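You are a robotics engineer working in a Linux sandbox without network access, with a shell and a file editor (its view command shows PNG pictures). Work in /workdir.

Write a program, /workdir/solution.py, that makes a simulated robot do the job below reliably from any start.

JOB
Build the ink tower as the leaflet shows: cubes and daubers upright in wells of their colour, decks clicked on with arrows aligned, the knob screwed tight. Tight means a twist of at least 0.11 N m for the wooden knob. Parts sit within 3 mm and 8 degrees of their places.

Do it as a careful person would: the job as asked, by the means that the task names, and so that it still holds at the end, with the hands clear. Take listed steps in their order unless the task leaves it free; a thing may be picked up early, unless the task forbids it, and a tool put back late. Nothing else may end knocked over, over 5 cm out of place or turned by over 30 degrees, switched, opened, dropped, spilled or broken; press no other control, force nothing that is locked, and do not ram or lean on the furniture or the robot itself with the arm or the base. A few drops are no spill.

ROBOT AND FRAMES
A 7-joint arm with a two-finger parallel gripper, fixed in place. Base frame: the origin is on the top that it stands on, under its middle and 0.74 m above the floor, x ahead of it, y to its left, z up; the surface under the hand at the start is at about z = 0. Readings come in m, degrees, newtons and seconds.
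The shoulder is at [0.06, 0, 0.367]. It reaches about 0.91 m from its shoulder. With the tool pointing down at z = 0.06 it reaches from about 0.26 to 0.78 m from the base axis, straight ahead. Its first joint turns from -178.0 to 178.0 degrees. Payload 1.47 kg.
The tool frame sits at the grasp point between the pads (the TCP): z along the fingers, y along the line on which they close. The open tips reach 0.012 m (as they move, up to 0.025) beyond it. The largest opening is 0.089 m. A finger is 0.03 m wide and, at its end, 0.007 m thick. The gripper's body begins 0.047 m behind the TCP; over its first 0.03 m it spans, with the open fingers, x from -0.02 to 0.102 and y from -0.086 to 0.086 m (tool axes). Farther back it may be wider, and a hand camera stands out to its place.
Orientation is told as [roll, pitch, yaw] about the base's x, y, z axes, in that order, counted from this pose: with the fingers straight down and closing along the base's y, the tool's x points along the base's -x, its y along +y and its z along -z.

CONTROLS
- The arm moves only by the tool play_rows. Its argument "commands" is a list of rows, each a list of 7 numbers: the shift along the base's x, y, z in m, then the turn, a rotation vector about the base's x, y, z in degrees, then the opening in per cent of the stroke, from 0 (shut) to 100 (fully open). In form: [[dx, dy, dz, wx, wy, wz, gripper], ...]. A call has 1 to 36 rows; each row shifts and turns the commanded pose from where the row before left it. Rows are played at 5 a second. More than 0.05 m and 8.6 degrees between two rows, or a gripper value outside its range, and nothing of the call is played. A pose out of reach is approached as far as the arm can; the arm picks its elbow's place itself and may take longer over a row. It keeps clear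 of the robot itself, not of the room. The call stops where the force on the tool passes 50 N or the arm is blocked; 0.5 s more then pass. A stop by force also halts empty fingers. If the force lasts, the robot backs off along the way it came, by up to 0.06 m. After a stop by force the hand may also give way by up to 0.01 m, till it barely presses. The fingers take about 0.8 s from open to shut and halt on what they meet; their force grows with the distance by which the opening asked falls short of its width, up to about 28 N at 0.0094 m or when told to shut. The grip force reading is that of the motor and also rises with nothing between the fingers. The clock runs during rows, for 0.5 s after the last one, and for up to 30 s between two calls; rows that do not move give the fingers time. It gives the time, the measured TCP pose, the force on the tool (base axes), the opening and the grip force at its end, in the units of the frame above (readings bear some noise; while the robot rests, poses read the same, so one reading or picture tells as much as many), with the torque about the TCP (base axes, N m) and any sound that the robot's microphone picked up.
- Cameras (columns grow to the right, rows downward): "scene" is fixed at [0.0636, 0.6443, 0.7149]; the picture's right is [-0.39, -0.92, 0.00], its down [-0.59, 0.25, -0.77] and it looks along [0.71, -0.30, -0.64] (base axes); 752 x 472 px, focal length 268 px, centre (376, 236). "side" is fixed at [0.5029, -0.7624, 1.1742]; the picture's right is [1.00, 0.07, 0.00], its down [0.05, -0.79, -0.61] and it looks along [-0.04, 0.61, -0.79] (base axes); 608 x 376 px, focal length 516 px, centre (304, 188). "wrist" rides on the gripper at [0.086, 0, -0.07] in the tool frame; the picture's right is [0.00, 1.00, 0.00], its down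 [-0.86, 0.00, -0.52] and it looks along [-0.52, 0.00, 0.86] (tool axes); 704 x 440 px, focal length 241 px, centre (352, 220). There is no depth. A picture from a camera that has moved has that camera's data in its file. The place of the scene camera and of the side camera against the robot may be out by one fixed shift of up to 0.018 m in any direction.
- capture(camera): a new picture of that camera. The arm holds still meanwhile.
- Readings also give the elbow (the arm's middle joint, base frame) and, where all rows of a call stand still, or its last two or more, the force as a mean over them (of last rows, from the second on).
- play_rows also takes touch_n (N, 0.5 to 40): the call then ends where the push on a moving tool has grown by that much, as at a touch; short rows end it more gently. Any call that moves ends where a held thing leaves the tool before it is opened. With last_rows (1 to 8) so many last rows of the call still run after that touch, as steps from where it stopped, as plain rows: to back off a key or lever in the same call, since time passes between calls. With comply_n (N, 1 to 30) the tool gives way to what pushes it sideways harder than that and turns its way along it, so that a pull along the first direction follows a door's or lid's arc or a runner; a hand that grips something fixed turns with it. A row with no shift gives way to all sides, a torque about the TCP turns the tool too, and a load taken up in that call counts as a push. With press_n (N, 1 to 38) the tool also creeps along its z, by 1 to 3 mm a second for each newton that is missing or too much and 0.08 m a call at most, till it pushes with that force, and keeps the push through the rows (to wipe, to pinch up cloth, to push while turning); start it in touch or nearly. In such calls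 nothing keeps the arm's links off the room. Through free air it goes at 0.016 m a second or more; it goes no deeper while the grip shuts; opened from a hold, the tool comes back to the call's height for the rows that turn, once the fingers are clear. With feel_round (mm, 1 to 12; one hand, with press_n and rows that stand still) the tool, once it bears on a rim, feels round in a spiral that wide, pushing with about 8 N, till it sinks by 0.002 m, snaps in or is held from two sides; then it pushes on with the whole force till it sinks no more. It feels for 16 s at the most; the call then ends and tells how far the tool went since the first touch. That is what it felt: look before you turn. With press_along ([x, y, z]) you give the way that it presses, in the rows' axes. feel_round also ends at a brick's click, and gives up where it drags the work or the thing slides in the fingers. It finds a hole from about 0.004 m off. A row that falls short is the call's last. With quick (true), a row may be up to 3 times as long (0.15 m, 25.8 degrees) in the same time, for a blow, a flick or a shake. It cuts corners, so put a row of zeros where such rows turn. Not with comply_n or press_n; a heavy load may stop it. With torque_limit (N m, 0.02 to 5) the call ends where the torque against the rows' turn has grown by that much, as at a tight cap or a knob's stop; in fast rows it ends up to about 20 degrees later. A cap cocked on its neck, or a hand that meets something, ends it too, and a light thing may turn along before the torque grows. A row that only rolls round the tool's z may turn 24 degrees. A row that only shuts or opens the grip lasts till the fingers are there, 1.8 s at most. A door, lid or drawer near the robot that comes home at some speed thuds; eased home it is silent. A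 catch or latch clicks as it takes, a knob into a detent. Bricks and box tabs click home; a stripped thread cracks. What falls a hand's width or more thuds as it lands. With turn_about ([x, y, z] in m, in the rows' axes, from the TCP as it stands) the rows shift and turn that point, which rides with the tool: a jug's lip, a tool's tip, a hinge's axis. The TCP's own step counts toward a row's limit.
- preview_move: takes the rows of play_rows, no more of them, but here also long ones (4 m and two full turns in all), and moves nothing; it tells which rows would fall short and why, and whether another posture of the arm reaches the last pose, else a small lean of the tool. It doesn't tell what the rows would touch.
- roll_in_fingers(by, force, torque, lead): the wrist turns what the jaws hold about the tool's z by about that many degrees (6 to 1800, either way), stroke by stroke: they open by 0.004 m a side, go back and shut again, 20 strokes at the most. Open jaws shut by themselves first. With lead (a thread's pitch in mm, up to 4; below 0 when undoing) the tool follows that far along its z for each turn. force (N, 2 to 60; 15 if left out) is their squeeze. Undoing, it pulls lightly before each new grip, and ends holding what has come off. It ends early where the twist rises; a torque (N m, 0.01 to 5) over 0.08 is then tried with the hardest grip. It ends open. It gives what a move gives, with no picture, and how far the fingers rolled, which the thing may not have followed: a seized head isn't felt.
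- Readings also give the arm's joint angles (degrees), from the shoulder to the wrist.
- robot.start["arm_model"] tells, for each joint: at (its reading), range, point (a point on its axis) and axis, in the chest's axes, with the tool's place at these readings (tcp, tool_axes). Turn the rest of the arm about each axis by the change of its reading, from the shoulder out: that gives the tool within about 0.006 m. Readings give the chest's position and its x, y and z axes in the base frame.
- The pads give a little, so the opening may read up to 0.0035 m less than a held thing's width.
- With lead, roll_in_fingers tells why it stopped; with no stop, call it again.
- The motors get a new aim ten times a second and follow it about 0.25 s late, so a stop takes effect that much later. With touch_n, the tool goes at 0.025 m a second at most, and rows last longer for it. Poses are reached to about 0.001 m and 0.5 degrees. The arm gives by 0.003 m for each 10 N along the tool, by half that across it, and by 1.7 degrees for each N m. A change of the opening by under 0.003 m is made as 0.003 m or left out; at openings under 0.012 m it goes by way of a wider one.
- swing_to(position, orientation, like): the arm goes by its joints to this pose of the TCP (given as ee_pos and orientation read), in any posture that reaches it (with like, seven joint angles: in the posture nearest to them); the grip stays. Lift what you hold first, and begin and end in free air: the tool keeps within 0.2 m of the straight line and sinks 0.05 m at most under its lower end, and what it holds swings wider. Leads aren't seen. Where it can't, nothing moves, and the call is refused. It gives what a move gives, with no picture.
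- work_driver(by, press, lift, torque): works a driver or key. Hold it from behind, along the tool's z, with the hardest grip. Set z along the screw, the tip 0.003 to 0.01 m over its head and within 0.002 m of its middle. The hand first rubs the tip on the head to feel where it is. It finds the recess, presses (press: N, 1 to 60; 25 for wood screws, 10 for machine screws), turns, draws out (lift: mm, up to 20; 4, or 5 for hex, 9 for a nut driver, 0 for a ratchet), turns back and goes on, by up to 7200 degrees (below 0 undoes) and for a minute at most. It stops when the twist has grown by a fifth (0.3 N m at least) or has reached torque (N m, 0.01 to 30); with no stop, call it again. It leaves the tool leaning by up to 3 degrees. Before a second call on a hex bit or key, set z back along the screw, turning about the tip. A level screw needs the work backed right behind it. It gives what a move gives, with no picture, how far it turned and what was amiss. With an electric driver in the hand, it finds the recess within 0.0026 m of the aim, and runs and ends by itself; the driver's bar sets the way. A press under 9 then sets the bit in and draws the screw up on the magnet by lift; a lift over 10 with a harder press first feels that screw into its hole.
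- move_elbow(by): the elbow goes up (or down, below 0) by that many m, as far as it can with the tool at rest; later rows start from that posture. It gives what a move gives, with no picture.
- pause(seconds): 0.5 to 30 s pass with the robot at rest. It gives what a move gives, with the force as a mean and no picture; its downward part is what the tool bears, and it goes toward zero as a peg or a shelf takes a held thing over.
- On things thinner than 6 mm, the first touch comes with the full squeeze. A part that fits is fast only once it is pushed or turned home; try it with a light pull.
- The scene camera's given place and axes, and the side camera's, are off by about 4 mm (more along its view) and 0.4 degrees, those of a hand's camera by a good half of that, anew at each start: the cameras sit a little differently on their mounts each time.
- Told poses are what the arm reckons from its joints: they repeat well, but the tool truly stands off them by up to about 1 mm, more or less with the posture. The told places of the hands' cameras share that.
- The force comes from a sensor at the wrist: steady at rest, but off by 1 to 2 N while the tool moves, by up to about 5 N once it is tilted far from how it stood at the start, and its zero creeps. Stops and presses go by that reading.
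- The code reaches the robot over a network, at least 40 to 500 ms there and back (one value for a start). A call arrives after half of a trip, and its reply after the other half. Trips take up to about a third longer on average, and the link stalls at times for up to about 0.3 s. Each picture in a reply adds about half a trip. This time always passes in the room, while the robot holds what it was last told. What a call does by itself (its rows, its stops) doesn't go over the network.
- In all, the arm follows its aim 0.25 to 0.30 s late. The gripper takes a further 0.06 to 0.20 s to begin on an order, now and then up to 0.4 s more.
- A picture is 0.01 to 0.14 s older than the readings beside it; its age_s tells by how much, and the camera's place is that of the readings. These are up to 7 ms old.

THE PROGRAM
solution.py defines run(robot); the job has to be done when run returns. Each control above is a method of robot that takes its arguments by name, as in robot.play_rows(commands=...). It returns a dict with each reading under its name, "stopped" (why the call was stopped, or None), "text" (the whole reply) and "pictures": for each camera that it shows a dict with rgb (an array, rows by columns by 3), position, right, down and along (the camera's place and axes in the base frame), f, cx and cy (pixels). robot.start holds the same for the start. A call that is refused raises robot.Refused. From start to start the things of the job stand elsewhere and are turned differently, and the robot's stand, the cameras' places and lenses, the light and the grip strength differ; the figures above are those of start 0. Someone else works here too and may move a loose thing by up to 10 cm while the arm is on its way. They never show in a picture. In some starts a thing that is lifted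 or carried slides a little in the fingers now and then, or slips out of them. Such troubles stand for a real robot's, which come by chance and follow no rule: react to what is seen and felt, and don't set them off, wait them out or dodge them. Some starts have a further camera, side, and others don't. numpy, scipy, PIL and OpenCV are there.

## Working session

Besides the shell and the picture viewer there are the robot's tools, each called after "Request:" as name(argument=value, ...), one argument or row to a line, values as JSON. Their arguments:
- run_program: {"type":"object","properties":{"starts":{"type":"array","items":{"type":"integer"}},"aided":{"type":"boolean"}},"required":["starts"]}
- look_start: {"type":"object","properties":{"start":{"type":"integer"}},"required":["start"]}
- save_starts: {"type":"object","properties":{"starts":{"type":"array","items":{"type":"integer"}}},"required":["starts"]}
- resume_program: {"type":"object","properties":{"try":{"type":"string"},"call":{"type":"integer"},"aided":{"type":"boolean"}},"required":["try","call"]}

Start 0 reads:
time: 0.0
ee_pos: [0.3717, -0.2974, 0.3155]
orientation: [0.0, -0.1, 0.0]
ft_force: [0.0, 0.0, 0.0]
wrist_torque: [0.0, 0.0, 0.0]
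width: 0.0888
finger_force: 0.0
joint angles: [-48.4, -6.6, 4.5, 126.2, 0.7, 60.3, 135.8]
elbow: [0.0752, -0.011, 0.664]
chest position: [-0.0, -0.0, 0.3669]
chest axes: [[1.0, 0.0004, 0.0], [-0.0004, 1.0, 0.0], [0.0, 0.0, 1.0]]
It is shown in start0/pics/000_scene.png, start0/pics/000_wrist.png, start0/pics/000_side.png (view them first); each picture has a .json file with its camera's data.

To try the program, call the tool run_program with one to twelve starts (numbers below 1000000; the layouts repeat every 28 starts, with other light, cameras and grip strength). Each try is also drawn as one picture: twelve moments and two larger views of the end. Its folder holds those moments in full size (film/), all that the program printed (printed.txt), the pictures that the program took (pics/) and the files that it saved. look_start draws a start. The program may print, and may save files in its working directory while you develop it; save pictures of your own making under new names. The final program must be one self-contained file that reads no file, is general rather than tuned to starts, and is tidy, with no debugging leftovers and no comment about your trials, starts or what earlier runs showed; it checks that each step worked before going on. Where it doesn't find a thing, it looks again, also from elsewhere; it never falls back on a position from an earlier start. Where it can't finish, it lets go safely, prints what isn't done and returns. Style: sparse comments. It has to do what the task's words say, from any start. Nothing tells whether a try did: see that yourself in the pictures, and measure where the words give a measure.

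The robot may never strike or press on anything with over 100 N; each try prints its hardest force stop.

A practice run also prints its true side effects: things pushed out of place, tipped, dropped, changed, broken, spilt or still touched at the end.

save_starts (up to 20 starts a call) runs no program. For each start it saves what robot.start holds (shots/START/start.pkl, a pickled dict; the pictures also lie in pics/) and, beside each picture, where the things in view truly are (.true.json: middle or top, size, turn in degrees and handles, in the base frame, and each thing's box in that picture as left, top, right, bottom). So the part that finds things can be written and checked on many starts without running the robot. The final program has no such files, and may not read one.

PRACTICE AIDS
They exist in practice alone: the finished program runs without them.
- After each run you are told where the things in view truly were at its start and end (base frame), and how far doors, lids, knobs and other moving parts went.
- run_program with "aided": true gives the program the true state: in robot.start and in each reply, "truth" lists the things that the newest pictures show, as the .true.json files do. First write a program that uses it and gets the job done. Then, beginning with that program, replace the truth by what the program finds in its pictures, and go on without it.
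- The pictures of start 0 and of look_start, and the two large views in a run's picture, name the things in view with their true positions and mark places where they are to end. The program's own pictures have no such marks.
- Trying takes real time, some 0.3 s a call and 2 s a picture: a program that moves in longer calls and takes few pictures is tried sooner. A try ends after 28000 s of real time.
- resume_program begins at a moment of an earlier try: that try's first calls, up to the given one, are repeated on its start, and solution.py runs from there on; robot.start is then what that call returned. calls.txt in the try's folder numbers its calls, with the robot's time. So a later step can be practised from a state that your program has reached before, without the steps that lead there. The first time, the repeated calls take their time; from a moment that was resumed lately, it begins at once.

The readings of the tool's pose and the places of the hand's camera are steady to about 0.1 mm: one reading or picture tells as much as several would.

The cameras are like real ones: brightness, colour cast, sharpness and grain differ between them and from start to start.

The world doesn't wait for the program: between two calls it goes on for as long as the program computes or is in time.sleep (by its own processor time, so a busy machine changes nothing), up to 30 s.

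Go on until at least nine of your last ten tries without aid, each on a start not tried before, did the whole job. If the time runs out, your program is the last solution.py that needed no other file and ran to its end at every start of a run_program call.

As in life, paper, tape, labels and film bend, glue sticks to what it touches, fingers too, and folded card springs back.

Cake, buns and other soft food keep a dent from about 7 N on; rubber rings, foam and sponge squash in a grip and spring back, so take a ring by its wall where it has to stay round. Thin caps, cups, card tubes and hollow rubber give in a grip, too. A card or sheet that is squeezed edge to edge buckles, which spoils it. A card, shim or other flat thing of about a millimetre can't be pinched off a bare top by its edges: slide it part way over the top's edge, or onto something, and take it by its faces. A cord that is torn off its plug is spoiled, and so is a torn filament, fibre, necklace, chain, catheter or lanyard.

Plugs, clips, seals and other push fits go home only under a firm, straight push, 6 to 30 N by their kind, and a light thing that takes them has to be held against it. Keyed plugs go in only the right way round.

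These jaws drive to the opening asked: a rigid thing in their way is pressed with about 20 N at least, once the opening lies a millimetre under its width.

```bash
cd /workdir; ls -laR . | head -50; for f in start0/pics/*.json; do echo $f; cat $f; echo; done; nproc; free -g; python3 -c "import sys, numpy, scipy, cv2, PIL; print(sys.version, numpy.__version__, scipy.__version__, cv2.__version__, PIL.__version__)"
```

```text
.:
total 16
drwxr-xr-x  4 agent agent 4096 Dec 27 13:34 .
drwxr-xr-x 22 root  root  4096 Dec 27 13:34 ..
drwxr-xr-x  2 agent agent 4096 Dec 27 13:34 pics
drwxr-xr-x  3 agent agent 4096 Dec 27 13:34 start0

./pics:
total 8
drwxr-xr-x 2 agent agent 4096 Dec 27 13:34 .
drwxr-xr-x 4 agent agent 4096 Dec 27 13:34 ..

./start0:
total 12
drwxr-xr-x 3 agent agent 4096 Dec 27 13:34 .
drwxr-xr-x 4 agent agent 4096 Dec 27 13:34 ..
drwxr-xr-x 2 agent agent 4096 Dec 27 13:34 pics

./start0/pics:
total 1280
drwxr-xr-x 2 agent agent   4096 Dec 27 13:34 .
drwxr-xr-x 3 agent agent   4096 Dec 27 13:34 ..
-rw-r--r-- 1 agent agent    199 Jan  1  1970 000_scene.json
-rw-r--r-- 1 agent agent 523101 Jan  1  1970 000_scene.png
-rw-r--r-- 1 agent agent    196 Jan  1  1970 000_side.json
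-rw-r--r-- 1 agent agent 335745 Jan  1  1970 000_side.png
-rw-r--r-- 1 agent agent    197 Jan  1  1970 000_wrist.json
-rw-r--r-- 1 agent agent 426324 Jan  1  1970 000_wrist.png
start0/pics/000_scene.json
{"position": [0.0636, 0.6443, 0.7149], "right": [-0.3879, -0.9217, 0.0], "down": [-0.5888, 0.2478, -0.7694], "along": [0.7091, -0.2984, -0.6388], "f": 267.7, "cx": 376.0, "cy": 236.0, "age_s": 0.043}
start0/pics/000_side.json
{"position": [0.5029, -0.7624, 1.1742], "right": [0.9977, 0.0678, 0.0], "down": [0.0536, -0.7881, -0.6132], "along": [-0.0416, 0.6117, -0.79], "f": 516.5, "cx": 304.0, "cy": 188.0, "age_s": 0.092}
start0/pics/000_wrist.json
{"position": [0.2853, -0.2978, 0.3852], "right": [0.0001, 1.0, -0.0009], "down": [0.8554, 0.0004, 0.5181], "along": [0.5181, -0.0008, -0.8554], "f": 241.1, "cx": 352.0, "cy": 220.0, "age_s": 0.038}
2
               total        used        free      shared  buff/cache   available
Mem:               3           0           3           0           0           3
Swap:              0           0           0
3.13.15 (main, Aug  5 2026, 12:25:43) [GCC 15.3.0] 2.3.5 1.16.1 4.12.0 12.3.0
```

View /workdir/start0/pics/000_scene.png

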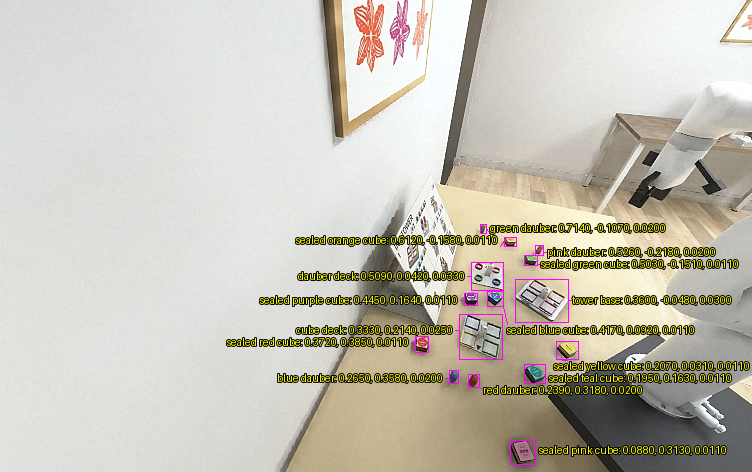

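View /workdir/start0/pics/000_wrist.png

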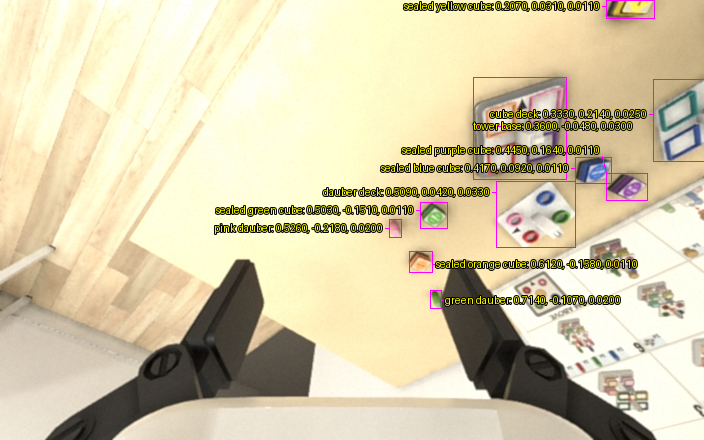

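View /workdir/start0/pics/000_side.png

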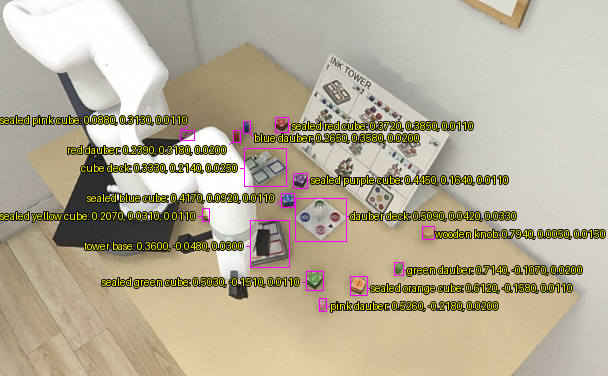

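Request:
save_starts(
  starts=[0,1,2,3,4,5,6,7,8,9,10,11,12,13],
)

```text
shots/0: start.pkl, pics/000_scene.true.json, pics/000_wrist.true.json, pics/000_side.true.json
shots/1: start.pkl, pics/000_scene.true.json, pics/000_wrist.true.json, pics/000_side.true.json
shots/2: start.pkl, pics/000_scene.true.json, pics/000_wrist.true.json, pics/000_side.true.json
shots/3: start.pkl, pics/000_scene.true.json, pics/000_wrist.true.json, pics/000_side.true.json
shots/4: start.pkl, pics/000_scene.true.json, pics/000_wrist.true.json, pics/000_side.true.json
shots/5: start.pkl, pics/000_scene.true.json, pics/000_wrist.true.json, pics/000_side.true.json
shots/6: start.pkl, pics/000_scene.true.json, pics/000_wrist.true.json, pics/000_side.true.json
shots/7: start.pkl, pics/000_scene.true.json, pics/000_wrist.true.json, pics/000_side.true.json
shots/8: start.pkl, pics/000_scene.true.json, pics/000_wrist.true.json, pics/000_side.true.json
shots/9: start.pkl, pics/000_scene.true.json, pics/000_wrist.true.json, pics/000_side.true.json
shots/10: start.pkl, pics/000_scene.true.json, pics/000_wrist.true.json, pics/000_side.true.json
shots/11: start.pkl, pics/000_scene.true.json, pics/000_wrist.true.json, pics/000_side.true.json
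shots/12: start.pkl, pics/000_scene.true.json, pics/000_wrist.true.json, pics/000_side.true.json
shots/13: start.pkl, pics/000_scene.true.json, pics/000_wrist.true.json, pics/000_side.true.json
```

```bash
cd /workdir; ls shots/0 shots/0/pics; cat shots/0/pics/000_scene.true.json; echo; cat shots/0/pics/000_side.true.json; python3 -c "
import pickle
d=pickle.load(open('shots/0/start.pkl','rb'))
for k,v in d.items():
    if k!='pictures': print(k, ':', v)
for k,v in d['pictures'].items():
    print(k,{a:(b if a!='rgb' else b.shape) for a,b in v.items()})
"
```

```text
shots/0:
pics
start.pkl

shots/0/pics:
000_scene.json
000_scene.png
000_scene.true.json
000_side.json
000_side.png
000_side.true.json
000_wrist.json
000_wrist.png
000_wrist.true.json
{"time_s": 0.0, "things": [{"name": "tower base", "centre": [0.36, -0.048, 0.03], "size": [0.12, 0.12, 0.059], "yaw": -72.0, "tilt": 0, "foot_top_z": [0.0, 0.059], "box": [515, 279, 568, 322]}, {"name": "sealed pink cube", "centre": [0.088, 0.313, 0.011], "size": [0.032, 0.032, 0.021], "yaw": 74.0, "tilt": 0, "foot_top_z": [0.0, 0.021], "box": [510, 440, 535, 464]}, {"name": "sealed orange cube", "centre": [0.612, -0.158, 0.011], "size": [0.032, 0.032, 0.021], "yaw": -114.0, "tilt": 0, "foot_top_z": [0.0, 0.021], "box": [504, 237, 516, 246]}, {"name": "sealed red cube", "centre": [0.372, 0.385, 0.011], "size": [0.032, 0.032, 0.021], "yaw": 56.0, "tilt": 0, "foot_top_z": [0.0, 0.021], "box": [415, 336, 428, 352]}, {"name": "sealed purple cube", "centre": [0.445, 0.164, 0.011], "size": [0.032, 0.032, 0.021], "yaw": 68.0, "tilt": 0, "foot_top_z": [0.0, 0.021], "box": [464, 293, 477, 305]}, {"name": "sealed yellow cube", "centre": [0.207, 0.031, 0.011], "size": [0.032, 0.032, 0.021], "yaw": -1.0, "tilt": 0, "foot_top_z": [0.0, 0.021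], "box": [556, 341, 578, 359]}, {"name": "sealed green cube", "centre": [0.503, -0.151, 0.011], "size": [0.032, 0.032, 0.021], "yaw": 56.0, "tilt": 0, "foot_top_z": [0.0, 0.021], "box": [524, 255, 537, 265]}, {"name": "sealed teal cube", "centre": [0.195, 0.163, 0.011], "size": [0.032, 0.032, 0.021], "yaw": -96.0, "tilt": 0, "foot_top_z": [0.0, 0.021], "box": [524, 364, 545, 383]}, {"name": "sealed blue cube", "centre": [0.417, 0.092, 0.011], "size": [0.032, 0.032, 0.021], "yaw": 105.0, "tilt": 0, "foot_top_z": [0.0, 0.021], "box": [487, 291, 503, 306]}, {"name": "pink dauber", "centre": [0.526, -0.218, 0.02], "size": [0.018, 0.018, 0.04], "yaw": -71.0, "tilt": 0, "foot_top_z": [0.0, 0.04], "box": [535, 245, 543, 255]}, {"name": "red dauber", "centre": [0.239, 0.318, 0.02], "size": [0.018, 0.018, 0.04], "yaw": 12.0, "tilt": 0, "foot_top_z": [0.0, 0.04], "box": [468, 374, 479, 387]}, {"name": "green dauber", "centre": [0.714, -0.107, 0.02], "size": [0.018, 0.018, 0.04], "yaw": -36.0, "tilt": 0, "foot_top_z": [0.0, 0.04], "box": [480, 224, 486, 233]}, {"name": "blue dauber", "centre": [0.265, 0.358, 0.02], "size": [0.018, 0.018, 0.04], "yaw": -9.0, "tilt": 0, "foot_top_z": [0.0, 0.04], "box": [449, 370, 458, 383]}, {"name": "cube deck", "centre": [0.333, 0.214, 0.025], "size": [0.1, 0.1, 0.049], "yaw": -139.0, "tilt": 0, "foot_top_z": [0.0, 0.049], "box": [459, 314, 502, 359]}, {"name": "dauber deck", "centre": [0.509, 0.042, 0.033], "size": [0.1, 0.1, 0.066], "yaw": 50.0, "tilt": 0, "foot_top_z": [0.0, 0.066], "box": [471, 262, 503, 290]}, {"name": "wooden knob", "centre": [0.794, 0.005, 0.015], "size": [0.03, 0.03, 0.029], "yaw": 100.0, "tilt": 0, "foot_top_z": [0.0, 0.029]}]}
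{"time_s": 0.0, "things": [{"name": "tower base", "centre": [0.36, -0.048, 0.03], "size": [0.12, 0.12, 0.059], "yaw": -72.0, "tilt": 0, "foot_top_z": [0.0, 0.059], "box": [250, 220, 289, 267]}, {"name": "sealed pink cube", "centre": [0.088, 0.313, 0.011], "size": [0.032, 0.032, 0.021], "yaw": 74.0, "tilt": 0, "foot_top_z": [0.0, 0.021], "box": [180, 130, 194, 140]}, {"name": "sealed orange cube", "centre": [0.612, -0.158, 0.011], "size": [0.032, 0.032, 0.021], "yaw": -114.0, "tilt": 0, "foot_top_z": [0.0, 0.021], "box": [350, 276, 367, 295]}, {"name": "sealed red cube", "centre": [0.372, 0.385, 0.011], "size": [0.032, 0.032, 0.021], "yaw": 56.0, "tilt": 0, "foot_top_z": [0.0, 0.021], "box": [275, 117, 288, 132]}, {"name": "sealed purple cube", "centre": [0.445, 0.164, 0.011], "size": [0.032, 0.032, 0.021], "yaw": 68.0, "tilt": 0, "foot_top_z": [0.0, 0.021], "box": [293, 173, 307, 188]}, {"name": "sealed yellow cube", "centre": [0.207, 0.031, 0.011], "size": [0.032, 0.032, 0.021], "yaw": -1.0, "tilt": 0, "foot_top_z": [0.0, 0.021], "box": [202, 208, 209, 221]}, {"name": "sealed green cube", "centre": [0.503, -0.151, 0.011], "size": [0.032, 0.032, 0.021], "yaw": 56.0, "tilt": 0, "foot_top_z": [0.0, 0.021], "box": [306, 271, 323, 290]}, {"name": "sealed teal cube", "centre": [0.195, 0.163, 0.011], "size": [0.032, 0.032, 0.021], "yaw": -96.0, "tilt": 0, "foot_top_z": [0.0, 0.021]}, {"name": "sealed blue cube", "centre": [0.417, 0.092, 0.011], "size": [0.032, 0.032, 0.021], "yaw": 105.0, "tilt": 0, "foot_top_z": [0.0, 0.021], "box": [281, 193, 294, 207]}, {"name": "pink dauber", "centre": [0.526, -0.218, 0.02], "size": [0.018, 0.018, 0.04], "yaw": -71.0, "tilt": 0, "foot_top_z": [0.0, 0.04], "box": [319, 298, 326, 311]}, {"name": "red dauber", "centre": [0.239, 0.318, 0.02],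 "size": [0.018, 0.018, 0.04], "yaw": 12.0, "tilt": 0, "foot_top_z": [0.0, 0.04], "box": [233, 130, 240, 142]}, {"name": "green dauber", "centre": [0.714, -0.107, 0.02], "size": [0.018, 0.018, 0.04], "yaw": -36.0, "tilt": 0, "foot_top_z": [0.0, 0.04], "box": [394, 262, 403, 275]}, {"name": "blue dauber", "centre": [0.265, 0.358, 0.02], "size": [0.018, 0.018, 0.04], "yaw": -9.0, "tilt": 0, "foot_top_z": [0.0, 0.04], "box": [243, 121, 250, 133]}, {"name": "cube deck", "centre": [0.333, 0.214, 0.025], "size": [0.1, 0.1, 0.049], "yaw": -139.0, "tilt": 0, "foot_top_z": [0.0, 0.049], "box": [244, 148, 286, 186]}, {"name": "dauber deck", "centre": [0.509, 0.042, 0.033], "size": [0.1, 0.1, 0.066], "yaw": 50.0, "tilt": 0, "foot_top_z": [0.0, 0.066], "box": [295, 198, 346, 241]}, {"name": "wooden knob", "centre": [0.794, 0.005, 0.015], "size": [0.03, 0.03, 0.029], "yaw": 100.0, "tilt": 0, "foot_top_z": [0.0, 0.029], "box": [422, 226, 434, 239]}]}stopped : None
text : time: 0.0
ee_pos: [0.3717, -0.2974, 0.3155]
orientation: [0.0, -0.1, 0.0]
ft_force: [0.0, 0.0, 0.0]
wrist_torque: [0.0, 0.0, 0.0]
width: 0.0888
finger_force: 0.0
joint angles: [-48.4, -6.6, 4.5, 126.2, 0.7, 60.3, 135.8]
elbow: [0.0752, -0.011, 0.664]
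chest position: [-0.0, -0.0, 0.3669]
chest axes: [[1.0, 0.0004, 0.0], [-0.0004, 1.0, 0.0], [0.0, 0.0, 1.0]]
time : 0.0
ee_pos : [0.3717, -0.2974, 0.3155]
orientation : [0.0, -0.1, 0.0]
ft_force : [0.0, 0.0, 0.0]
wrist_torque : [0.0, 0.0, 0.0]
width : 0.0888
finger_force : 0.0
joint angles : [-48.4, -6.6, 4.5, 126.2, 0.7, 60.3, 135.8]
elbow : [0.0752, -0.011, 0.664]
chest position : [-0.0, -0.0, 0.3669]
chest axes : [[1.0, 0.0004, 0.0], [-0.0004, 1.0, 0.0], [0.0, 0.0, 1.0]]
arm_model : {'at': [-48.38, -6.56, 4.52, 126.2, 0.66, 60.29, 135.81], 'range': [[-175.0, 175.0], [-116.0, 118.0], [-175.0, 175.0], [-3.0, 181.0], [-175.0, 175.0], [-95.0, 178.0], [-175.0, 175.0]], 'point': [[0.06, 0.0, 0.0], [0.06, 0.0, 0.0], [0.0378, 0.025, 0.2911], [0.0754, -0.0111, 0.2971], [0.3169, -0.2447, 0.195], [0.3169, -0.2447, 0.195], [0.3715, -0.2977, 0.0981]], 'axis': [[0.0, 0.0, 1.0], [0.7476, 0.6642, 0.0], [-0.0759, 0.0855, 0.9934], [0.6933, 0.7206, -0.009], [0.6232, -0.6057, -0.4947], [0.6974, 0.7167, 0.001], [0.0015, 0.0, -1.0]], 'slides': [False, False, False, False, False, False, False], 'tcp': [0.3717, -0.2977, -0.0517], 'tool_axes': [[-1.0, 0.0006, -0.0015], [0.0006, 1.0, 0.0], [0.0015, 0.0, -1.0]]}
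scene {'position': array([0.0636, 0.6443, 0.7149]), 'right': array([-0.3879, -0.9217,  0.    ]), 'down': array([-0.5888,  0.2478, -0.7694]), 'along': array([ 0.7091, -0.2984, -0.6388]), 'f': 267.7, 'cx': 376.0, 'cy': 236.0, 'age_s': 0.043, 'rgb': (472, 752, 3)}
wrist {'position': array([ 0.2853, -0.2978,  0.3852]), 'right': array([ 1.e-04,  1.e+00, -9.e-04]), 'down': array([8.554e-01, 4.000e-04, 5.181e-01]), 'along': array([ 5.181e-01, -8.000e-04, -8.554e-01]), 'f': 241.1, 'cx': 352.0, 'cy': 220.0, 'age_s': 0.038, 'rgb': (440, 704, 3)}
side {'position': array([ 0.5029, -0.7624,  1.1742]), 'right': array([0.9977, 0.0678, 0.    ]), 'down': array([ 0.0536, -0.7881, -0.6132]), 'along': array([-0.0416,  0.6117, -0.79  ]), 'f': 516.5, 'cx': 304.0, 'cy': 188.0, 'age_s': 0.092, 'rgb': (376, 608, 3)}
```

Request:
save_starts(
  starts=[14,15,16,17,18,19,20,21,22,23,24,25,26,27,28,29,30,31],
)

```text
shots/14: start.pkl, pics/000_scene.true.json, pics/000_wrist.true.json, pics/000_side.true.json
shots/15: start.pkl, pics/000_scene.true.json, pics/000_wrist.true.json, pics/000_side.true.json
shots/16: start.pkl, pics/000_scene.true.json, pics/000_wrist.true.json, pics/000_side.true.json
shots/17: start.pkl, pics/000_scene.true.json, pics/000_wrist.true.json, pics/000_side.true.json
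shots/18: start.pkl, pics/000_scene.true.json, pics/000_wrist.true.json, pics/000_side.true.json
shots/19: start.pkl, pics/000_scene.true.json, pics/000_wrist.true.json, pics/000_side.true.json
shots/20: start.pkl, pics/000_scene.true.json, pics/000_wrist.true.json, pics/000_side.true.json
shots/21: start.pkl, pics/000_scene.true.json, pics/000_wrist.true.json, pics/000_side.true.json
shots/22: start.pkl, pics/000_scene.true.json, pics/000_wrist.true.json, pics/000_side.true.json
shots/23: start.pkl, pics/000_scene.true.json, pics/000_wrist.true.json, pics/000_side.true.json
shots/24: start.pkl, pics/000_scene.true.json, pics/000_wrist.true.json, pics/000_side.true.json
shots/25: start.pkl, pics/000_scene.true.json, pics/000_wrist.true.json, pics/000_side.true.json
shots/26: start.pkl, pics/000_scene.true.json, pics/000_wrist.true.json, pics/000_side.true.json
shots/27: start.pkl, pics/000_scene.true.json, pics/000_wrist.true.json, pics/000_side.true.json
shots/28: start.pkl, pics/000_scene.true.json, pics/000_wrist.true.json, pics/000_side.true.json
shots/29: start.pkl, pics/000_scene.true.json, pics/000_wrist.true.json, pics/000_side.true.json
shots/30: start.pkl, pics/000_scene.true.json, pics/000_wrist.true.json, pics/000_side.true.json
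shots/31: start.pkl, pics/000_scene.true.json, pics/000_wrist.true.json, pics/000_side.true.json
```

```bash
cd /workdir; cat > dump.py <<'E'
import pickle,json,glob,sys
import numpy as np
for s in map(int,sys.argv[1:]):
    d=pickle.load(open(f'shots/{s}/start.pkl','rb'))
    th={}
    for f in glob.glob(f'shots/{s}/pics/*.true.json'):
        for t in json.load(open(f))['things']: th[t['name']]=t
    print('== start',s,d['ee_pos'],d['orientation'],d['joint angles'],{k:(np.round(v['position'],2).tolist(),v['f'],v['rgb'].shape[:2]) for k,v in d['pictures'].items()})
    for n,t in th.items(): print('   ',n,t['centre'],t['size'],t['yaw'],t['tilt'], 'r=%.2f'%np.hypot(t['centre'][0]-0.06,t['centre'][1]))
E
python3 dump.py 1 2 3 4 5
```

```text
== start 1 [0.2364, -0.3943, 0.2867] [0.0, 0.0, 0.0] [-68.4, -4.5, 2.4, 128.9, 0.2, 55.5, 113.9] {'scene': ([0.39, -0.64, 0.55], 327.4, (472, 752)), 'wrist': ([0.15, -0.39, 0.36], 241.1, (440, 704)), 'side': ([-0.36, -1.22, 0.85], 516.5, (376, 608))}
    tower base [0.207, -0.361, 0.03] [0.12, 0.12, 0.059] -112.0 0 r=0.39
    sealed pink cube [0.208, -0.128, 0.011] [0.032, 0.032, 0.021] -122.0 0 r=0.20
    sealed orange cube [0.511, -0.619, 0.011] [0.032, 0.032, 0.021] 5.0 0 r=0.77
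    sealed red cube [0.302, -0.055, 0.011] [0.032, 0.032, 0.021] 91.0 0 r=0.25
    sealed purple cube [0.485, -0.068, 0.011] [0.032, 0.032, 0.021] 176.0 0 r=0.43
    sealed yellow cube [0.312, 0.005, 0.011] [0.032, 0.032, 0.021] -173.0 0 r=0.25
    sealed green cube [0.424, -0.542, 0.011] [0.032, 0.032, 0.021] 18.0 0 r=0.65
    sealed teal cube [0.387, -0.02, 0.011] [0.032, 0.032, 0.021] 105.0 0 r=0.33
    sealed blue cube [0.389, -0.406, 0.011] [0.032, 0.032, 0.021] 1.0 0 r=0.52
    pink dauber [0.312, -0.497, 0.02] [0.018, 0.018, 0.04] 145.0 0 r=0.56
    red dauber [0.445, -0.011, 0.02] [0.018, 0.018, 0.04] -38.0 0 r=0.39
    green dauber [0.061, -0.354, 0.02] [0.018, 0.018, 0.04] 117.0 0 r=0.35
    blue dauber [0.216, 0.095, 0.02] [0.018, 0.018, 0.04] 53.0 0 r=0.18
    cube deck [0.404, -0.214, 0.025] [0.1, 0.1, 0.049] 85.0 0 r=0.41
    dauber deck [0.203, -0.59, 0.033] [0.1, 0.1, 0.066] -127.0 0 r=0.61
    wooden knob [0.171, -0.727, 0.015] [0.03, 0.03, 0.029] -129.0 0 r=0.74
== start 2 [0.4621, -0.2673, 0.2588] [0.0, 0.0, -0.1] [-45.0, 7.1, 11.6, 120.3, -1.8, 52.8, 147.7] {'scene': ([0.05, -0.64, 0.71], 335.8, (472, 752)), 'wrist': ([0.38, -0.27, 0.33], 241.1, (440, 704)), 'side': ([-0.03, -0.92, 0.75], 410.3, (376, 608))}
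    tower base [0.206, -0.299, 0.03] [0.12, 0.12, 0.059] -94.0 0 r=0.33
    sealed pink cube [0.177, 0.031, 0.011] [0.032, 0.032, 0.021] -162.0 0 r=0.12
    sealed orange cube [0.322, -0.345, 0.011] [0.032, 0.032, 0.021] -38.0 0 r=0.43
    sealed red cube [0.415, -0.107, 0.011] [0.032, 0.032, 0.021] -95.0 0 r=0.37
    sealed purple cube [0.28, -0.433, 0.011] [0.032, 0.032, 0.021] 157.0 0 r=0.49
    sealed yellow cube [0.461, 0.014, 0.011] [0.032, 0.032, 0.021] -2.0 0 r=0.40
    sealed green cube [0.106, -0.607, 0.011] [0.032, 0.032, 0.021] -102.0 0 r=0.61
    sealed teal cube [0.573, 0.063, 0.011] [0.032, 0.032, 0.021] 160.0 0 r=0.52
    sealed blue cube [0.119, -0.444, 0.011] [0.032, 0.032, 0.021] -112.0 0 r=0.45
    pink dauber [0.268, -0.548, 0.02] [0.018, 0.018, 0.04] -150.0 0 r=0.59
    red dauber [0.309, 0.079, 0.02] [0.018, 0.018, 0.04] -16.0 0 r=0.26
    green dauber [0.219, -0.539, 0.02] [0.018, 0.018, 0.04] 155.0 0 r=0.56
    blue dauber [0.405, -0.202, 0.02] [0.018, 0.018, 0.04] -129.0 0 r=0.40
    cube deck [0.317, -0.098, 0.025] [0.1, 0.1, 0.049] -79.0 0 r=0.28
    dauber deck [0.381, -0.446, 0.033] [0.1, 0.1, 0.066] -88.0 0 r=0.55
    wooden knob [0.078, -0.335, 0.015] [0.03, 0.03, 0.029] 178.0 0 r=0.34
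== start 3 [0.3691, 0.2463, 0.2581] [0.0, 0.0, 0.1] [37.1, -8.9, 1.3, 138.7, 0.3, 50.2, -141.7] {'scene': ([0.22, -0.49, 0.71], 349.6, (472, 752)), 'wrist': ([0.28, 0.25, 0.33], 241.1, (440, 704)), 'side': ([0.34, -0.73, 0.83], 400.0, (376, 608))}
    tower base [0.327, -0.081, 0.03] [0.12, 0.12, 0.059] -98.0 0 r=0.28
    sealed pink cube [0.27, 0.305, 0.011] [0.032, 0.032, 0.021] -121.0 0 r=0.37
    sealed orange cube [0.485, -0.121, 0.011] [0.032, 0.032, 0.021] 54.0 0 r=0.44
    sealed red cube [0.175, 0.356, 0.011] [0.032, 0.032, 0.021] 13.0 0 r=0.37
    sealed purple cube [0.23, 0.113, 0.011] [0.032, 0.032, 0.021] -78.0 0 r=0.20
    sealed yellow cube [0.26, 0.167, 0.011] [0.032, 0.032, 0.021] -37.0 0 r=0.26
    sealed green cube [0.744, -0.153, 0.011] [0.032, 0.032, 0.021] -105.0 0 r=0.70
    sealed teal cube [0.377, 0.233, 0.011] [0.032, 0.032, 0.021] 123.0 0 r=0.39
    sealed blue cube [0.69, -0.027, 0.011] [0.032, 0.032, 0.021] 118.0 0 r=0.63
    pink dauber [0.456, -0.309, 0.02] [0.018, 0.018, 0.04] 30.0 0 r=0.50
    red dauber [0.227, 0.214, 0.02] [0.018, 0.018, 0.04] -153.0 0 r=0.27
    green dauber [0.645, -0.156, 0.02] [0.018, 0.018, 0.04] 34.0 0 r=0.61
    blue dauber [0.417, 0.268, 0.02] [0.018, 0.018, 0.04] -18.0 0 r=0.45
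    cube deck [0.432, 0.06, 0.025] [0.1, 0.1, 0.049] -79.0 0 r=0.38
    dauber deck [0.576, -0.064, 0.033] [0.1, 0.1, 0.066] -38.0 0 r=0.52
    wooden knob [0.663, -0.25, 0.015] [0.03, 0.03, 0.029] -17.0 0 r=0.65
== start 4 [0.2749, -0.4055, 0.3399] [0.0, 0.0, -0.1] [-63.3, -2.5, 1.2, 117.6, 0.1, 64.8, 118.0] {'scene': ([0.06, -0.5, 0.55], 285.1, (472, 752)), 'wrist': ([0.19, -0.41, 0.41], 241.1, (440, 704)), 'side': ([-0.16, -0.87, 0.72], 432.3, (376, 608))}
    tower base [0.153, -0.217, 0.03] [0.12, 0.12, 0.059] 137.0 0 r=0.24
    sealed pink cube [0.409, -0.229, 0.011] [0.032, 0.032, 0.021] -48.0 0 r=0.42
    sealed orange cube [0.09, -0.468, 0.011] [0.032, 0.032, 0.021] 74.0 0 r=0.47
    sealed red cube [0.305, 0.124, 0.011] [0.032, 0.032, 0.021] 79.0 0 r=0.27
    sealed purple cube [0.277, -0.301, 0.011] [0.032, 0.032, 0.021] 9.0 0 r=0.37
    sealed yellow cube [0.216, 0.089, 0.011] [0.032, 0.032, 0.021] -68.0 0 r=0.18
    sealed green cube [0.15, -0.428, 0.011] [0.032, 0.032, 0.021] 97.0 0 r=0.44
    sealed teal cube [0.203, 0.036, 0.011] [0.032, 0.032, 0.021] 89.0 0 r=0.15
    sealed blue cube [0.256, -0.638, 0.011] [0.032, 0.032, 0.021] 99.0 0 r=0.67
    pink dauber [0.213, -0.395, 0.02] [0.018, 0.018, 0.04] -63.0 0 r=0.42
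    red dauber [0.238, -0.083, 0.02] [0.018, 0.018, 0.04] -175.0 0 r=0.20
    green dauber [0.392, -0.54, 0.02] [0.018, 0.018, 0.04] 61.0 0 r=0.63
    blue dauber [0.222, 0.167, 0.02] [0.018, 0.018, 0.04] -110.0 0 r=0.23
    cube deck [0.335, -0.422, 0.025] [0.1, 0.1, 0.049] 75.0 0 r=0.50
    dauber deck [0.502, -0.507, 0.033] [0.1, 0.1, 0.066] -42.0 0 r=0.67
    wooden knob [0.329, -0.072, 0.015] [0.03, 0.03, 0.029] 0.0 0 r=0.28
== start 5 [0.3832, -0.2379, 0.3202] [0.0, 0.0, 0.0] [-49.2, -12.7, 12.1, 131.3, 3.1, 61.2, 141.1] {'scene': ([0.06, -0.5, 0.55], 260.7, (472, 752)), 'wrist': ([0.3, -0.24, 0.39], 241.1, (440, 704)), 'side': ([-0.47, -0.97, 1.0], 516.5, (376, 608))}
    tower base [0.151, -0.301, 0.03] [0.12, 0.12, 0.059] -87.0 0 r=0.31
    sealed pink cube [0.222, -0.134, 0.011] [0.032, 0.032, 0.021] 141.0 0 r=0.21
    sealed orange cube [0.267, -0.398, 0.011] [0.032, 0.032, 0.021] 54.0 0 r=0.45
    sealed red cube [0.256, -0.193, 0.011] [0.032, 0.032, 0.021] 160.0 0 r=0.28
    sealed purple cube [0.133, -0.41, 0.011] [0.032, 0.032, 0.021] -118.0 0 r=0.42
    sealed yellow cube [0.31, -0.096, 0.011] [0.032, 0.032, 0.021] 52.0 0 r=0.27
    sealed green cube [0.372, -0.353, 0.011] [0.032, 0.032, 0.021] 44.0 0 r=0.47
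    sealed teal cube [0.218, -0.055, 0.011] [0.032, 0.032, 0.021] 21.0 0 r=0.17
    sealed blue cube [0.065, -0.643, 0.011] [0.032, 0.032, 0.021] 6.0 0 r=0.64
    pink dauber [0.395, -0.526, 0.02] [0.018, 0.018, 0.04] 28.0 0 r=0.62
    red dauber [0.408, -0.042, 0.02] [0.018, 0.018, 0.04] -69.0 0 r=0.35
    green dauber [0.354, -0.457, 0.02] [0.018, 0.018, 0.04] 95.0 0 r=0.54
    blue dauber [0.271, -0.244, 0.02] [0.018, 0.018, 0.04] -108.0 0 r=0.32
    cube deck [0.359, -0.215, 0.025] [0.1, 0.1, 0.049] -14.0 0 r=0.37
    dauber deck [0.304, -0.56, 0.033] [0.1, 0.1, 0.066] -96.0 0 r=0.61
    wooden knob [0.2, -0.684, 0.015] [0.03, 0.03, 0.029] 168.0 0 r=0.70
```

```bash
cd /workdir; cat > lay.py <<'E'
import pickle,json,glob,sys
import numpy as np, cv2
def truth(s):
    th={}
    for f in glob.glob(f'shots/{s}/pics/*.true.json'):
        for t in json.load(open(f))['things']: th[t['name']]=t
    return th
if __name__=='__main__':
    tiles=[]
    COL=dict(pink=(180,105,255),orange=(0,140,255),red=(0,0,220),purple=(160,30,130),yellow=(0,220,240),green=(0,170,0),teal=(150,150,0),blue=(220,60,0))
    for s in range(32):
        th=truth(s)
        im=np.full((400,260,3),255,np.uint8)
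        P=lambda x,y:(int(30+x*240),int(200-y*240))
        cv2.circle(im,P(0,0),int(.26*240),(200,200,200));cv2.circle(im,P(0,0),int(.78*240),(200,200,200))
        cv2.circle(im,P(0,0),3,(0,0,0))
        rs=[]
        for n,t in th.items():
            c=(0,0,0)
            for k in COL:
                if k in n.split(): c=COL[k]
            x,y=t['centre'][:2];a=np.radians(t['yaw']);h=t['size'][0]/2
            pts=np.array([P(x+h*(u*np.cos(a)-v*np.sin(a)),y+h*(u*np.sin(a)+v*np.cos(a))) for u,v in[(1,1),(-1,1),(-1,-1),(1,-1)]])
            cv2.polylines(im,[pts],True,c,2 if n=='tower base' else 1)
            rs.append((np.hypot(x-.06,y),n,x,y))
        rs.sort()
        print(s,len(th),'min %.2f %s (%.2f %.2f)'%rs[0],'max %.2f %s (%.2f %.2f)'%rs[-1], 'base',th['tower base']['centre'][:2], [n for n in th if 'knob' in n],set(tuple(t['size']) for t in th.values()), max(t['tilt'] for t in th.values()))
        cv2.putText(im,str(s),(5,20),0,.7,(0,0,0));cv2.rectangle(im,(0,0),(259,399),(0,0,0))
        tiles.append(im)
    cv2.imwrite('lay.png',np.vstack([np.hstack(tiles[i*8:i*8+8]) for i in range(4)]))
E
python3 lay.py
```

```text
0 16 min 0.15 sealed yellow cube (0.21 0.03) max 0.73 wooden knob (0.79 0.01) base [0.36, -0.048] ['wooden knob'] {(0.1, 0.1, 0.049), (0.018, 0.018, 0.04), (0.1, 0.1, 0.066), (0.03, 0.03, 0.029), (0.032, 0.032, 0.021), (0.12, 0.12, 0.059)} 0
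1 16 min 0.18 blue dauber (0.22 0.10) max 0.77 sealed orange cube (0.51 -0.62) base [0.207, -0.361] ['wooden knob'] {(0.1, 0.1, 0.049), (0.018, 0.018, 0.04), (0.1, 0.1, 0.066), (0.03, 0.03, 0.029), (0.032, 0.032, 0.021), (0.12, 0.12, 0.059)} 0
2 16 min 0.12 sealed pink cube (0.18 0.03) max 0.61 sealed green cube (0.11 -0.61) base [0.206, -0.299] ['wooden knob'] {(0.1, 0.1, 0.049), (0.018, 0.018, 0.04), (0.1, 0.1, 0.066), (0.03, 0.03, 0.029), (0.032, 0.032, 0.021), (0.12, 0.12, 0.059)} 0
3 16 min 0.20 sealed purple cube (0.23 0.11) max 0.70 sealed green cube (0.74 -0.15) base [0.327, -0.081] ['wooden knob'] {(0.1, 0.1, 0.049), (0.018, 0.018, 0.04), (0.1, 0.1, 0.066), (0.03, 0.03, 0.029), (0.032, 0.032, 0.021), (0.12, 0.12, 0.059)} 0
4 16 min 0.15 sealed teal cube (0.20 0.04) max 0.67 dauber deck (0.50 -0.51) base [0.153, -0.217] ['wooden knob'] {(0.1, 0.1, 0.049), (0.018, 0.018, 0.04), (0.1, 0.1, 0.066), (0.03, 0.03, 0.029), (0.032, 0.032, 0.021), (0.12, 0.12, 0.059)} 0
5 16 min 0.17 sealed teal cube (0.22 -0.06) max 0.70 wooden knob (0.20 -0.68) base [0.151, -0.301] ['wooden knob'] {(0.1, 0.1, 0.049), (0.018, 0.018, 0.04), (0.1, 0.1, 0.066), (0.03, 0.03, 0.029), (0.032, 0.032, 0.021), (0.12, 0.12, 0.059)} 0
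6 16 min 0.10 red dauber (0.16 0.02) max 0.75 wooden knob (0.40 -0.67) base [0.228, -0.293] ['wooden knob'] {(0.1, 0.1, 0.049), (0.018, 0.018, 0.04), (0.1, 0.1, 0.066), (0.03, 0.03, 0.029), (0.032, 0.032, 0.021), (0.12, 0.12, 0.059)} 0
7 16 min 0.12 sealed teal cube (0.18 -0.03) max 0.63 sealed orange cube (0.28 -0.59) base [0.314, -0.208] ['wooden knob'] {(0.1, 0.1, 0.049), (0.018, 0.018, 0.04), (0.1, 0.1, 0.066), (0.03, 0.03, 0.029), (0.032, 0.032, 0.021), (0.12, 0.12, 0.059)} 0
8 16 min 0.20 blue dauber (0.26 0.00) max 0.80 sealed green cube (0.81 -0.28) base [0.32, -0.248] ['wooden knob'] {(0.1, 0.1, 0.049), (0.018, 0.018, 0.04), (0.1, 0.1, 0.066), (0.03, 0.03, 0.029), (0.032, 0.032, 0.021), (0.12, 0.12, 0.059)} 0
9 16 min 0.26 red dauber (0.32 -0.03) max 0.80 sealed orange cube (0.36 -0.74) base [0.165, -0.345] ['wooden knob'] {(0.1, 0.1, 0.049), (0.018, 0.018, 0.04), (0.1, 0.1, 0.066), (0.03, 0.03, 0.029), (0.032, 0.032, 0.021), (0.12, 0.12, 0.059)} 0
10 16 min 0.23 tower base (0.29 0.00) max 0.67 sealed orange cube (0.72 -0.10) base [0.286, 0.004] ['wooden knob'] {(0.1, 0.1, 0.049), (0.018, 0.018, 0.04), (0.1, 0.1, 0.066), (0.03, 0.03, 0.029), (0.032, 0.032, 0.021), (0.12, 0.12, 0.059)} 0
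11 16 min 0.17 sealed blue cube (0.21 -0.09) max 0.74 blue dauber (0.79 0.13) base [0.264, 0.118] ['wooden knob'] {(0.1, 0.1, 0.049), (0.018, 0.018, 0.04), (0.1, 0.1, 0.066), (0.03, 0.03, 0.029), (0.032, 0.032, 0.021), (0.12, 0.12, 0.059)} 0
12 16 min 0.14 sealed purple cube (0.17 0.09) max 0.77 pink dauber (0.78 0.27) base [0.361, 0.109] ['wooden knob'] {(0.1, 0.1, 0.049), (0.018, 0.018, 0.04), (0.1, 0.1, 0.066), (0.42, 0.193, 0.265), (0.03, 0.03, 0.029), (0.032, 0.032, 0.021), (0.12, 0.12, 0.059)} 0
13 16 min 0.18 green dauber (0.17 0.14) max 0.74 sealed red cube (0.36 0.67) base [0.394, 0.256] ['wooden knob'] {(0.1, 0.1, 0.049), (0.018, 0.018, 0.04), (0.1, 0.1, 0.066), (0.03, 0.03, 0.029), (0.032, 0.032, 0.021), (0.12, 0.12, 0.059)} 0
14 16 min 0.15 sealed teal cube (0.18 -0.09) max 0.65 sealed blue cube (0.44 -0.53) base [0.257, -0.267] ['wooden knob'] {(0.1, 0.1, 0.049), (0.018, 0.018, 0.04), (0.1, 0.1, 0.066), (0.03, 0.03, 0.029), (0.032, 0.032, 0.021), (0.12, 0.12, 0.059)} 0
15 16 min 0.18 sealed blue cube (0.23 -0.03) max 0.82 sealed purple cube (0.49 0.69) base [0.312, 0.368] ['wooden knob'] {(0.1, 0.1, 0.049), (0.018, 0.018, 0.04), (0.1, 0.1, 0.066), (0.03, 0.03, 0.029), (0.032, 0.032, 0.021), (0.12, 0.12, 0.059)} 0
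16 16 min 0.13 red dauber (0.19 -0.02) max 0.67 dauber deck (0.21 -0.65) base [0.218, -0.227] ['wooden knob'] {(0.1, 0.1, 0.049), (0.018, 0.018, 0.04), (0.1, 0.1, 0.066), (0.03, 0.03, 0.029), (0.032, 0.032, 0.021), (0.12, 0.12, 0.059)} 0
17 16 min 0.16 red dauber (0.22 -0.01) max 0.75 green dauber (0.44 -0.64) base [0.22, -0.288] ['wooden knob'] {(0.1, 0.1, 0.049), (0.018, 0.018, 0.04), (0.1, 0.1, 0.066), (0.03, 0.03, 0.029), (0.032, 0.032, 0.021), (0.12, 0.12, 0.059)} 0
18 16 min 0.16 sealed red cube (0.21 0.07) max 0.76 sealed blue cube (0.32 -0.71) base [0.286, -0.343] ['wooden knob'] {(0.1, 0.1, 0.049), (0.018, 0.018, 0.04), (0.1, 0.1, 0.066), (0.03, 0.03, 0.029), (0.032, 0.032, 0.021), (0.12, 0.12, 0.059)} 0
19 16 min 0.12 red dauber (0.17 -0.04) max 0.76 dauber deck (0.22 -0.75) base [0.157, -0.287] ['wooden knob'] {(0.1, 0.1, 0.049), (0.018, 0.018, 0.04), (0.1, 0.1, 0.066), (0.03, 0.03, 0.029), (0.032, 0.032, 0.021), (0.12, 0.12, 0.059)} 0
20 16 min 0.11 green dauber (0.17 -0.01) max 0.80 sealed red cube (0.80 0.30) base [0.337, 0.094] ['wooden knob'] {(0.1, 0.1, 0.049), (0.018, 0.018, 0.04), (0.1, 0.1, 0.066), (0.03, 0.03, 0.029), (0.032, 0.032, 0.021), (0.12, 0.12, 0.059)} 0
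21 16 min 0.16 sealed yellow cube (0.20 -0.09) max 0.68 dauber deck (0.25 -0.65) base [0.143, -0.298] ['wooden knob'] {(0.1, 0.1, 0.049), (0.018, 0.018, 0.04), (0.1, 0.1, 0.066), (0.03, 0.03, 0.029), (0.032, 0.032, 0.021), (0.12, 0.12, 0.059)} 0
22 16 min 0.13 sealed blue cube (0.18 -0.01) max 0.76 sealed teal cube (0.82 0.01) base [0.385, 0.122] ['wooden knob'] {(0.1, 0.1, 0.049), (0.018, 0.018, 0.04), (0.1, 0.1, 0.066), (0.03, 0.03, 0.029), (0.032, 0.032, 0.021), (0.12, 0.12, 0.059)} 0
23 16 min 0.19 sealed pink cube (0.25 0.01) max 0.68 dauber deck (0.30 -0.63) base [0.285, -0.34] ['wooden knob'] {(0.1, 0.1, 0.049), (0.018, 0.018, 0.04), (0.1, 0.1, 0.066), (0.03, 0.03, 0.029), (0.032, 0.032, 0.021), (0.12, 0.12, 0.059)} 0
24 16 min 0.17 sealed purple cube (0.14 -0.15) max 0.66 sealed green cube (0.35 -0.59) base [0.32, -0.272] ['wooden knob'] {(0.1, 0.1, 0.049), (0.018, 0.018, 0.04), (0.1, 0.1, 0.066), (0.03, 0.03, 0.029), (0.032, 0.032, 0.021), (0.12, 0.12, 0.059)} 0
25 16 min 0.18 sealed yellow cube (0.24 0.04) max 0.84 dauber deck (0.84 -0.31) base [0.443, -0.062] ['wooden knob'] {(0.1, 0.1, 0.049), (0.018, 0.018, 0.04), (0.1, 0.1, 0.066), (0.03, 0.03, 0.029), (0.032, 0.032, 0.021), (0.12, 0.12, 0.059)} 0
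26 16 min 0.13 sealed teal cube (0.18 0.05) max 0.78 sealed blue cube (0.49 -0.65) base [0.03, -0.328] ['wooden knob'] {(0.1, 0.1, 0.049), (0.018, 0.018, 0.04), (0.1, 0.1, 0.066), (0.03, 0.03, 0.029), (0.032, 0.032, 0.021), (0.12, 0.12, 0.059)} 0
27 16 min 0.17 sealed purple cube (0.21 -0.07) max 0.76 pink dauber (0.17 -0.76) base [0.114, -0.304] ['wooden knob'] {(0.1, 0.1, 0.049), (0.018, 0.018, 0.04), (0.1, 0.1, 0.066), (0.03, 0.03, 0.029), (0.032, 0.032, 0.021), (0.12, 0.12, 0.059)} 0
28 16 min 0.15 sealed yellow cube (0.21 0.03) max 0.73 wooden knob (0.79 0.01) base [0.36, -0.048] ['wooden knob'] {(0.1, 0.1, 0.049), (0.018, 0.018, 0.04), (0.1, 0.1, 0.066), (0.03, 0.03, 0.029), (0.032, 0.032, 0.021), (0.12, 0.12, 0.059)} 0
29 16 min 0.18 blue dauber (0.22 0.10) max 0.77 sealed orange cube (0.51 -0.62) base [0.207, -0.361] ['wooden knob'] {(0.1, 0.1, 0.049), (0.018, 0.018, 0.04), (0.1, 0.1, 0.066), (0.03, 0.03, 0.029), (0.032, 0.032, 0.021), (0.12, 0.12, 0.059)} 0
30 16 min 0.12 sealed pink cube (0.18 0.03) max 0.61 sealed green cube (0.11 -0.61) base [0.206, -0.299] ['wooden knob'] {(0.1, 0.1, 0.049), (0.018, 0.018, 0.04), (0.1, 0.1, 0.066), (0.03, 0.03, 0.029), (0.032, 0.032, 0.021), (0.12, 0.12, 0.059)} 0
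31 16 min 0.20 sealed purple cube (0.23 0.11) max 0.70 sealed green cube (0.74 -0.15) base [0.327, -0.081] ['wooden knob'] {(0.1, 0.1, 0.049), (0.018, 0.018, 0.04), (0.1, 0.1, 0.066), (0.03, 0.03, 0.029), (0.032, 0.032, 0.021), (0.12, 0.12, 0.059)} 0
```

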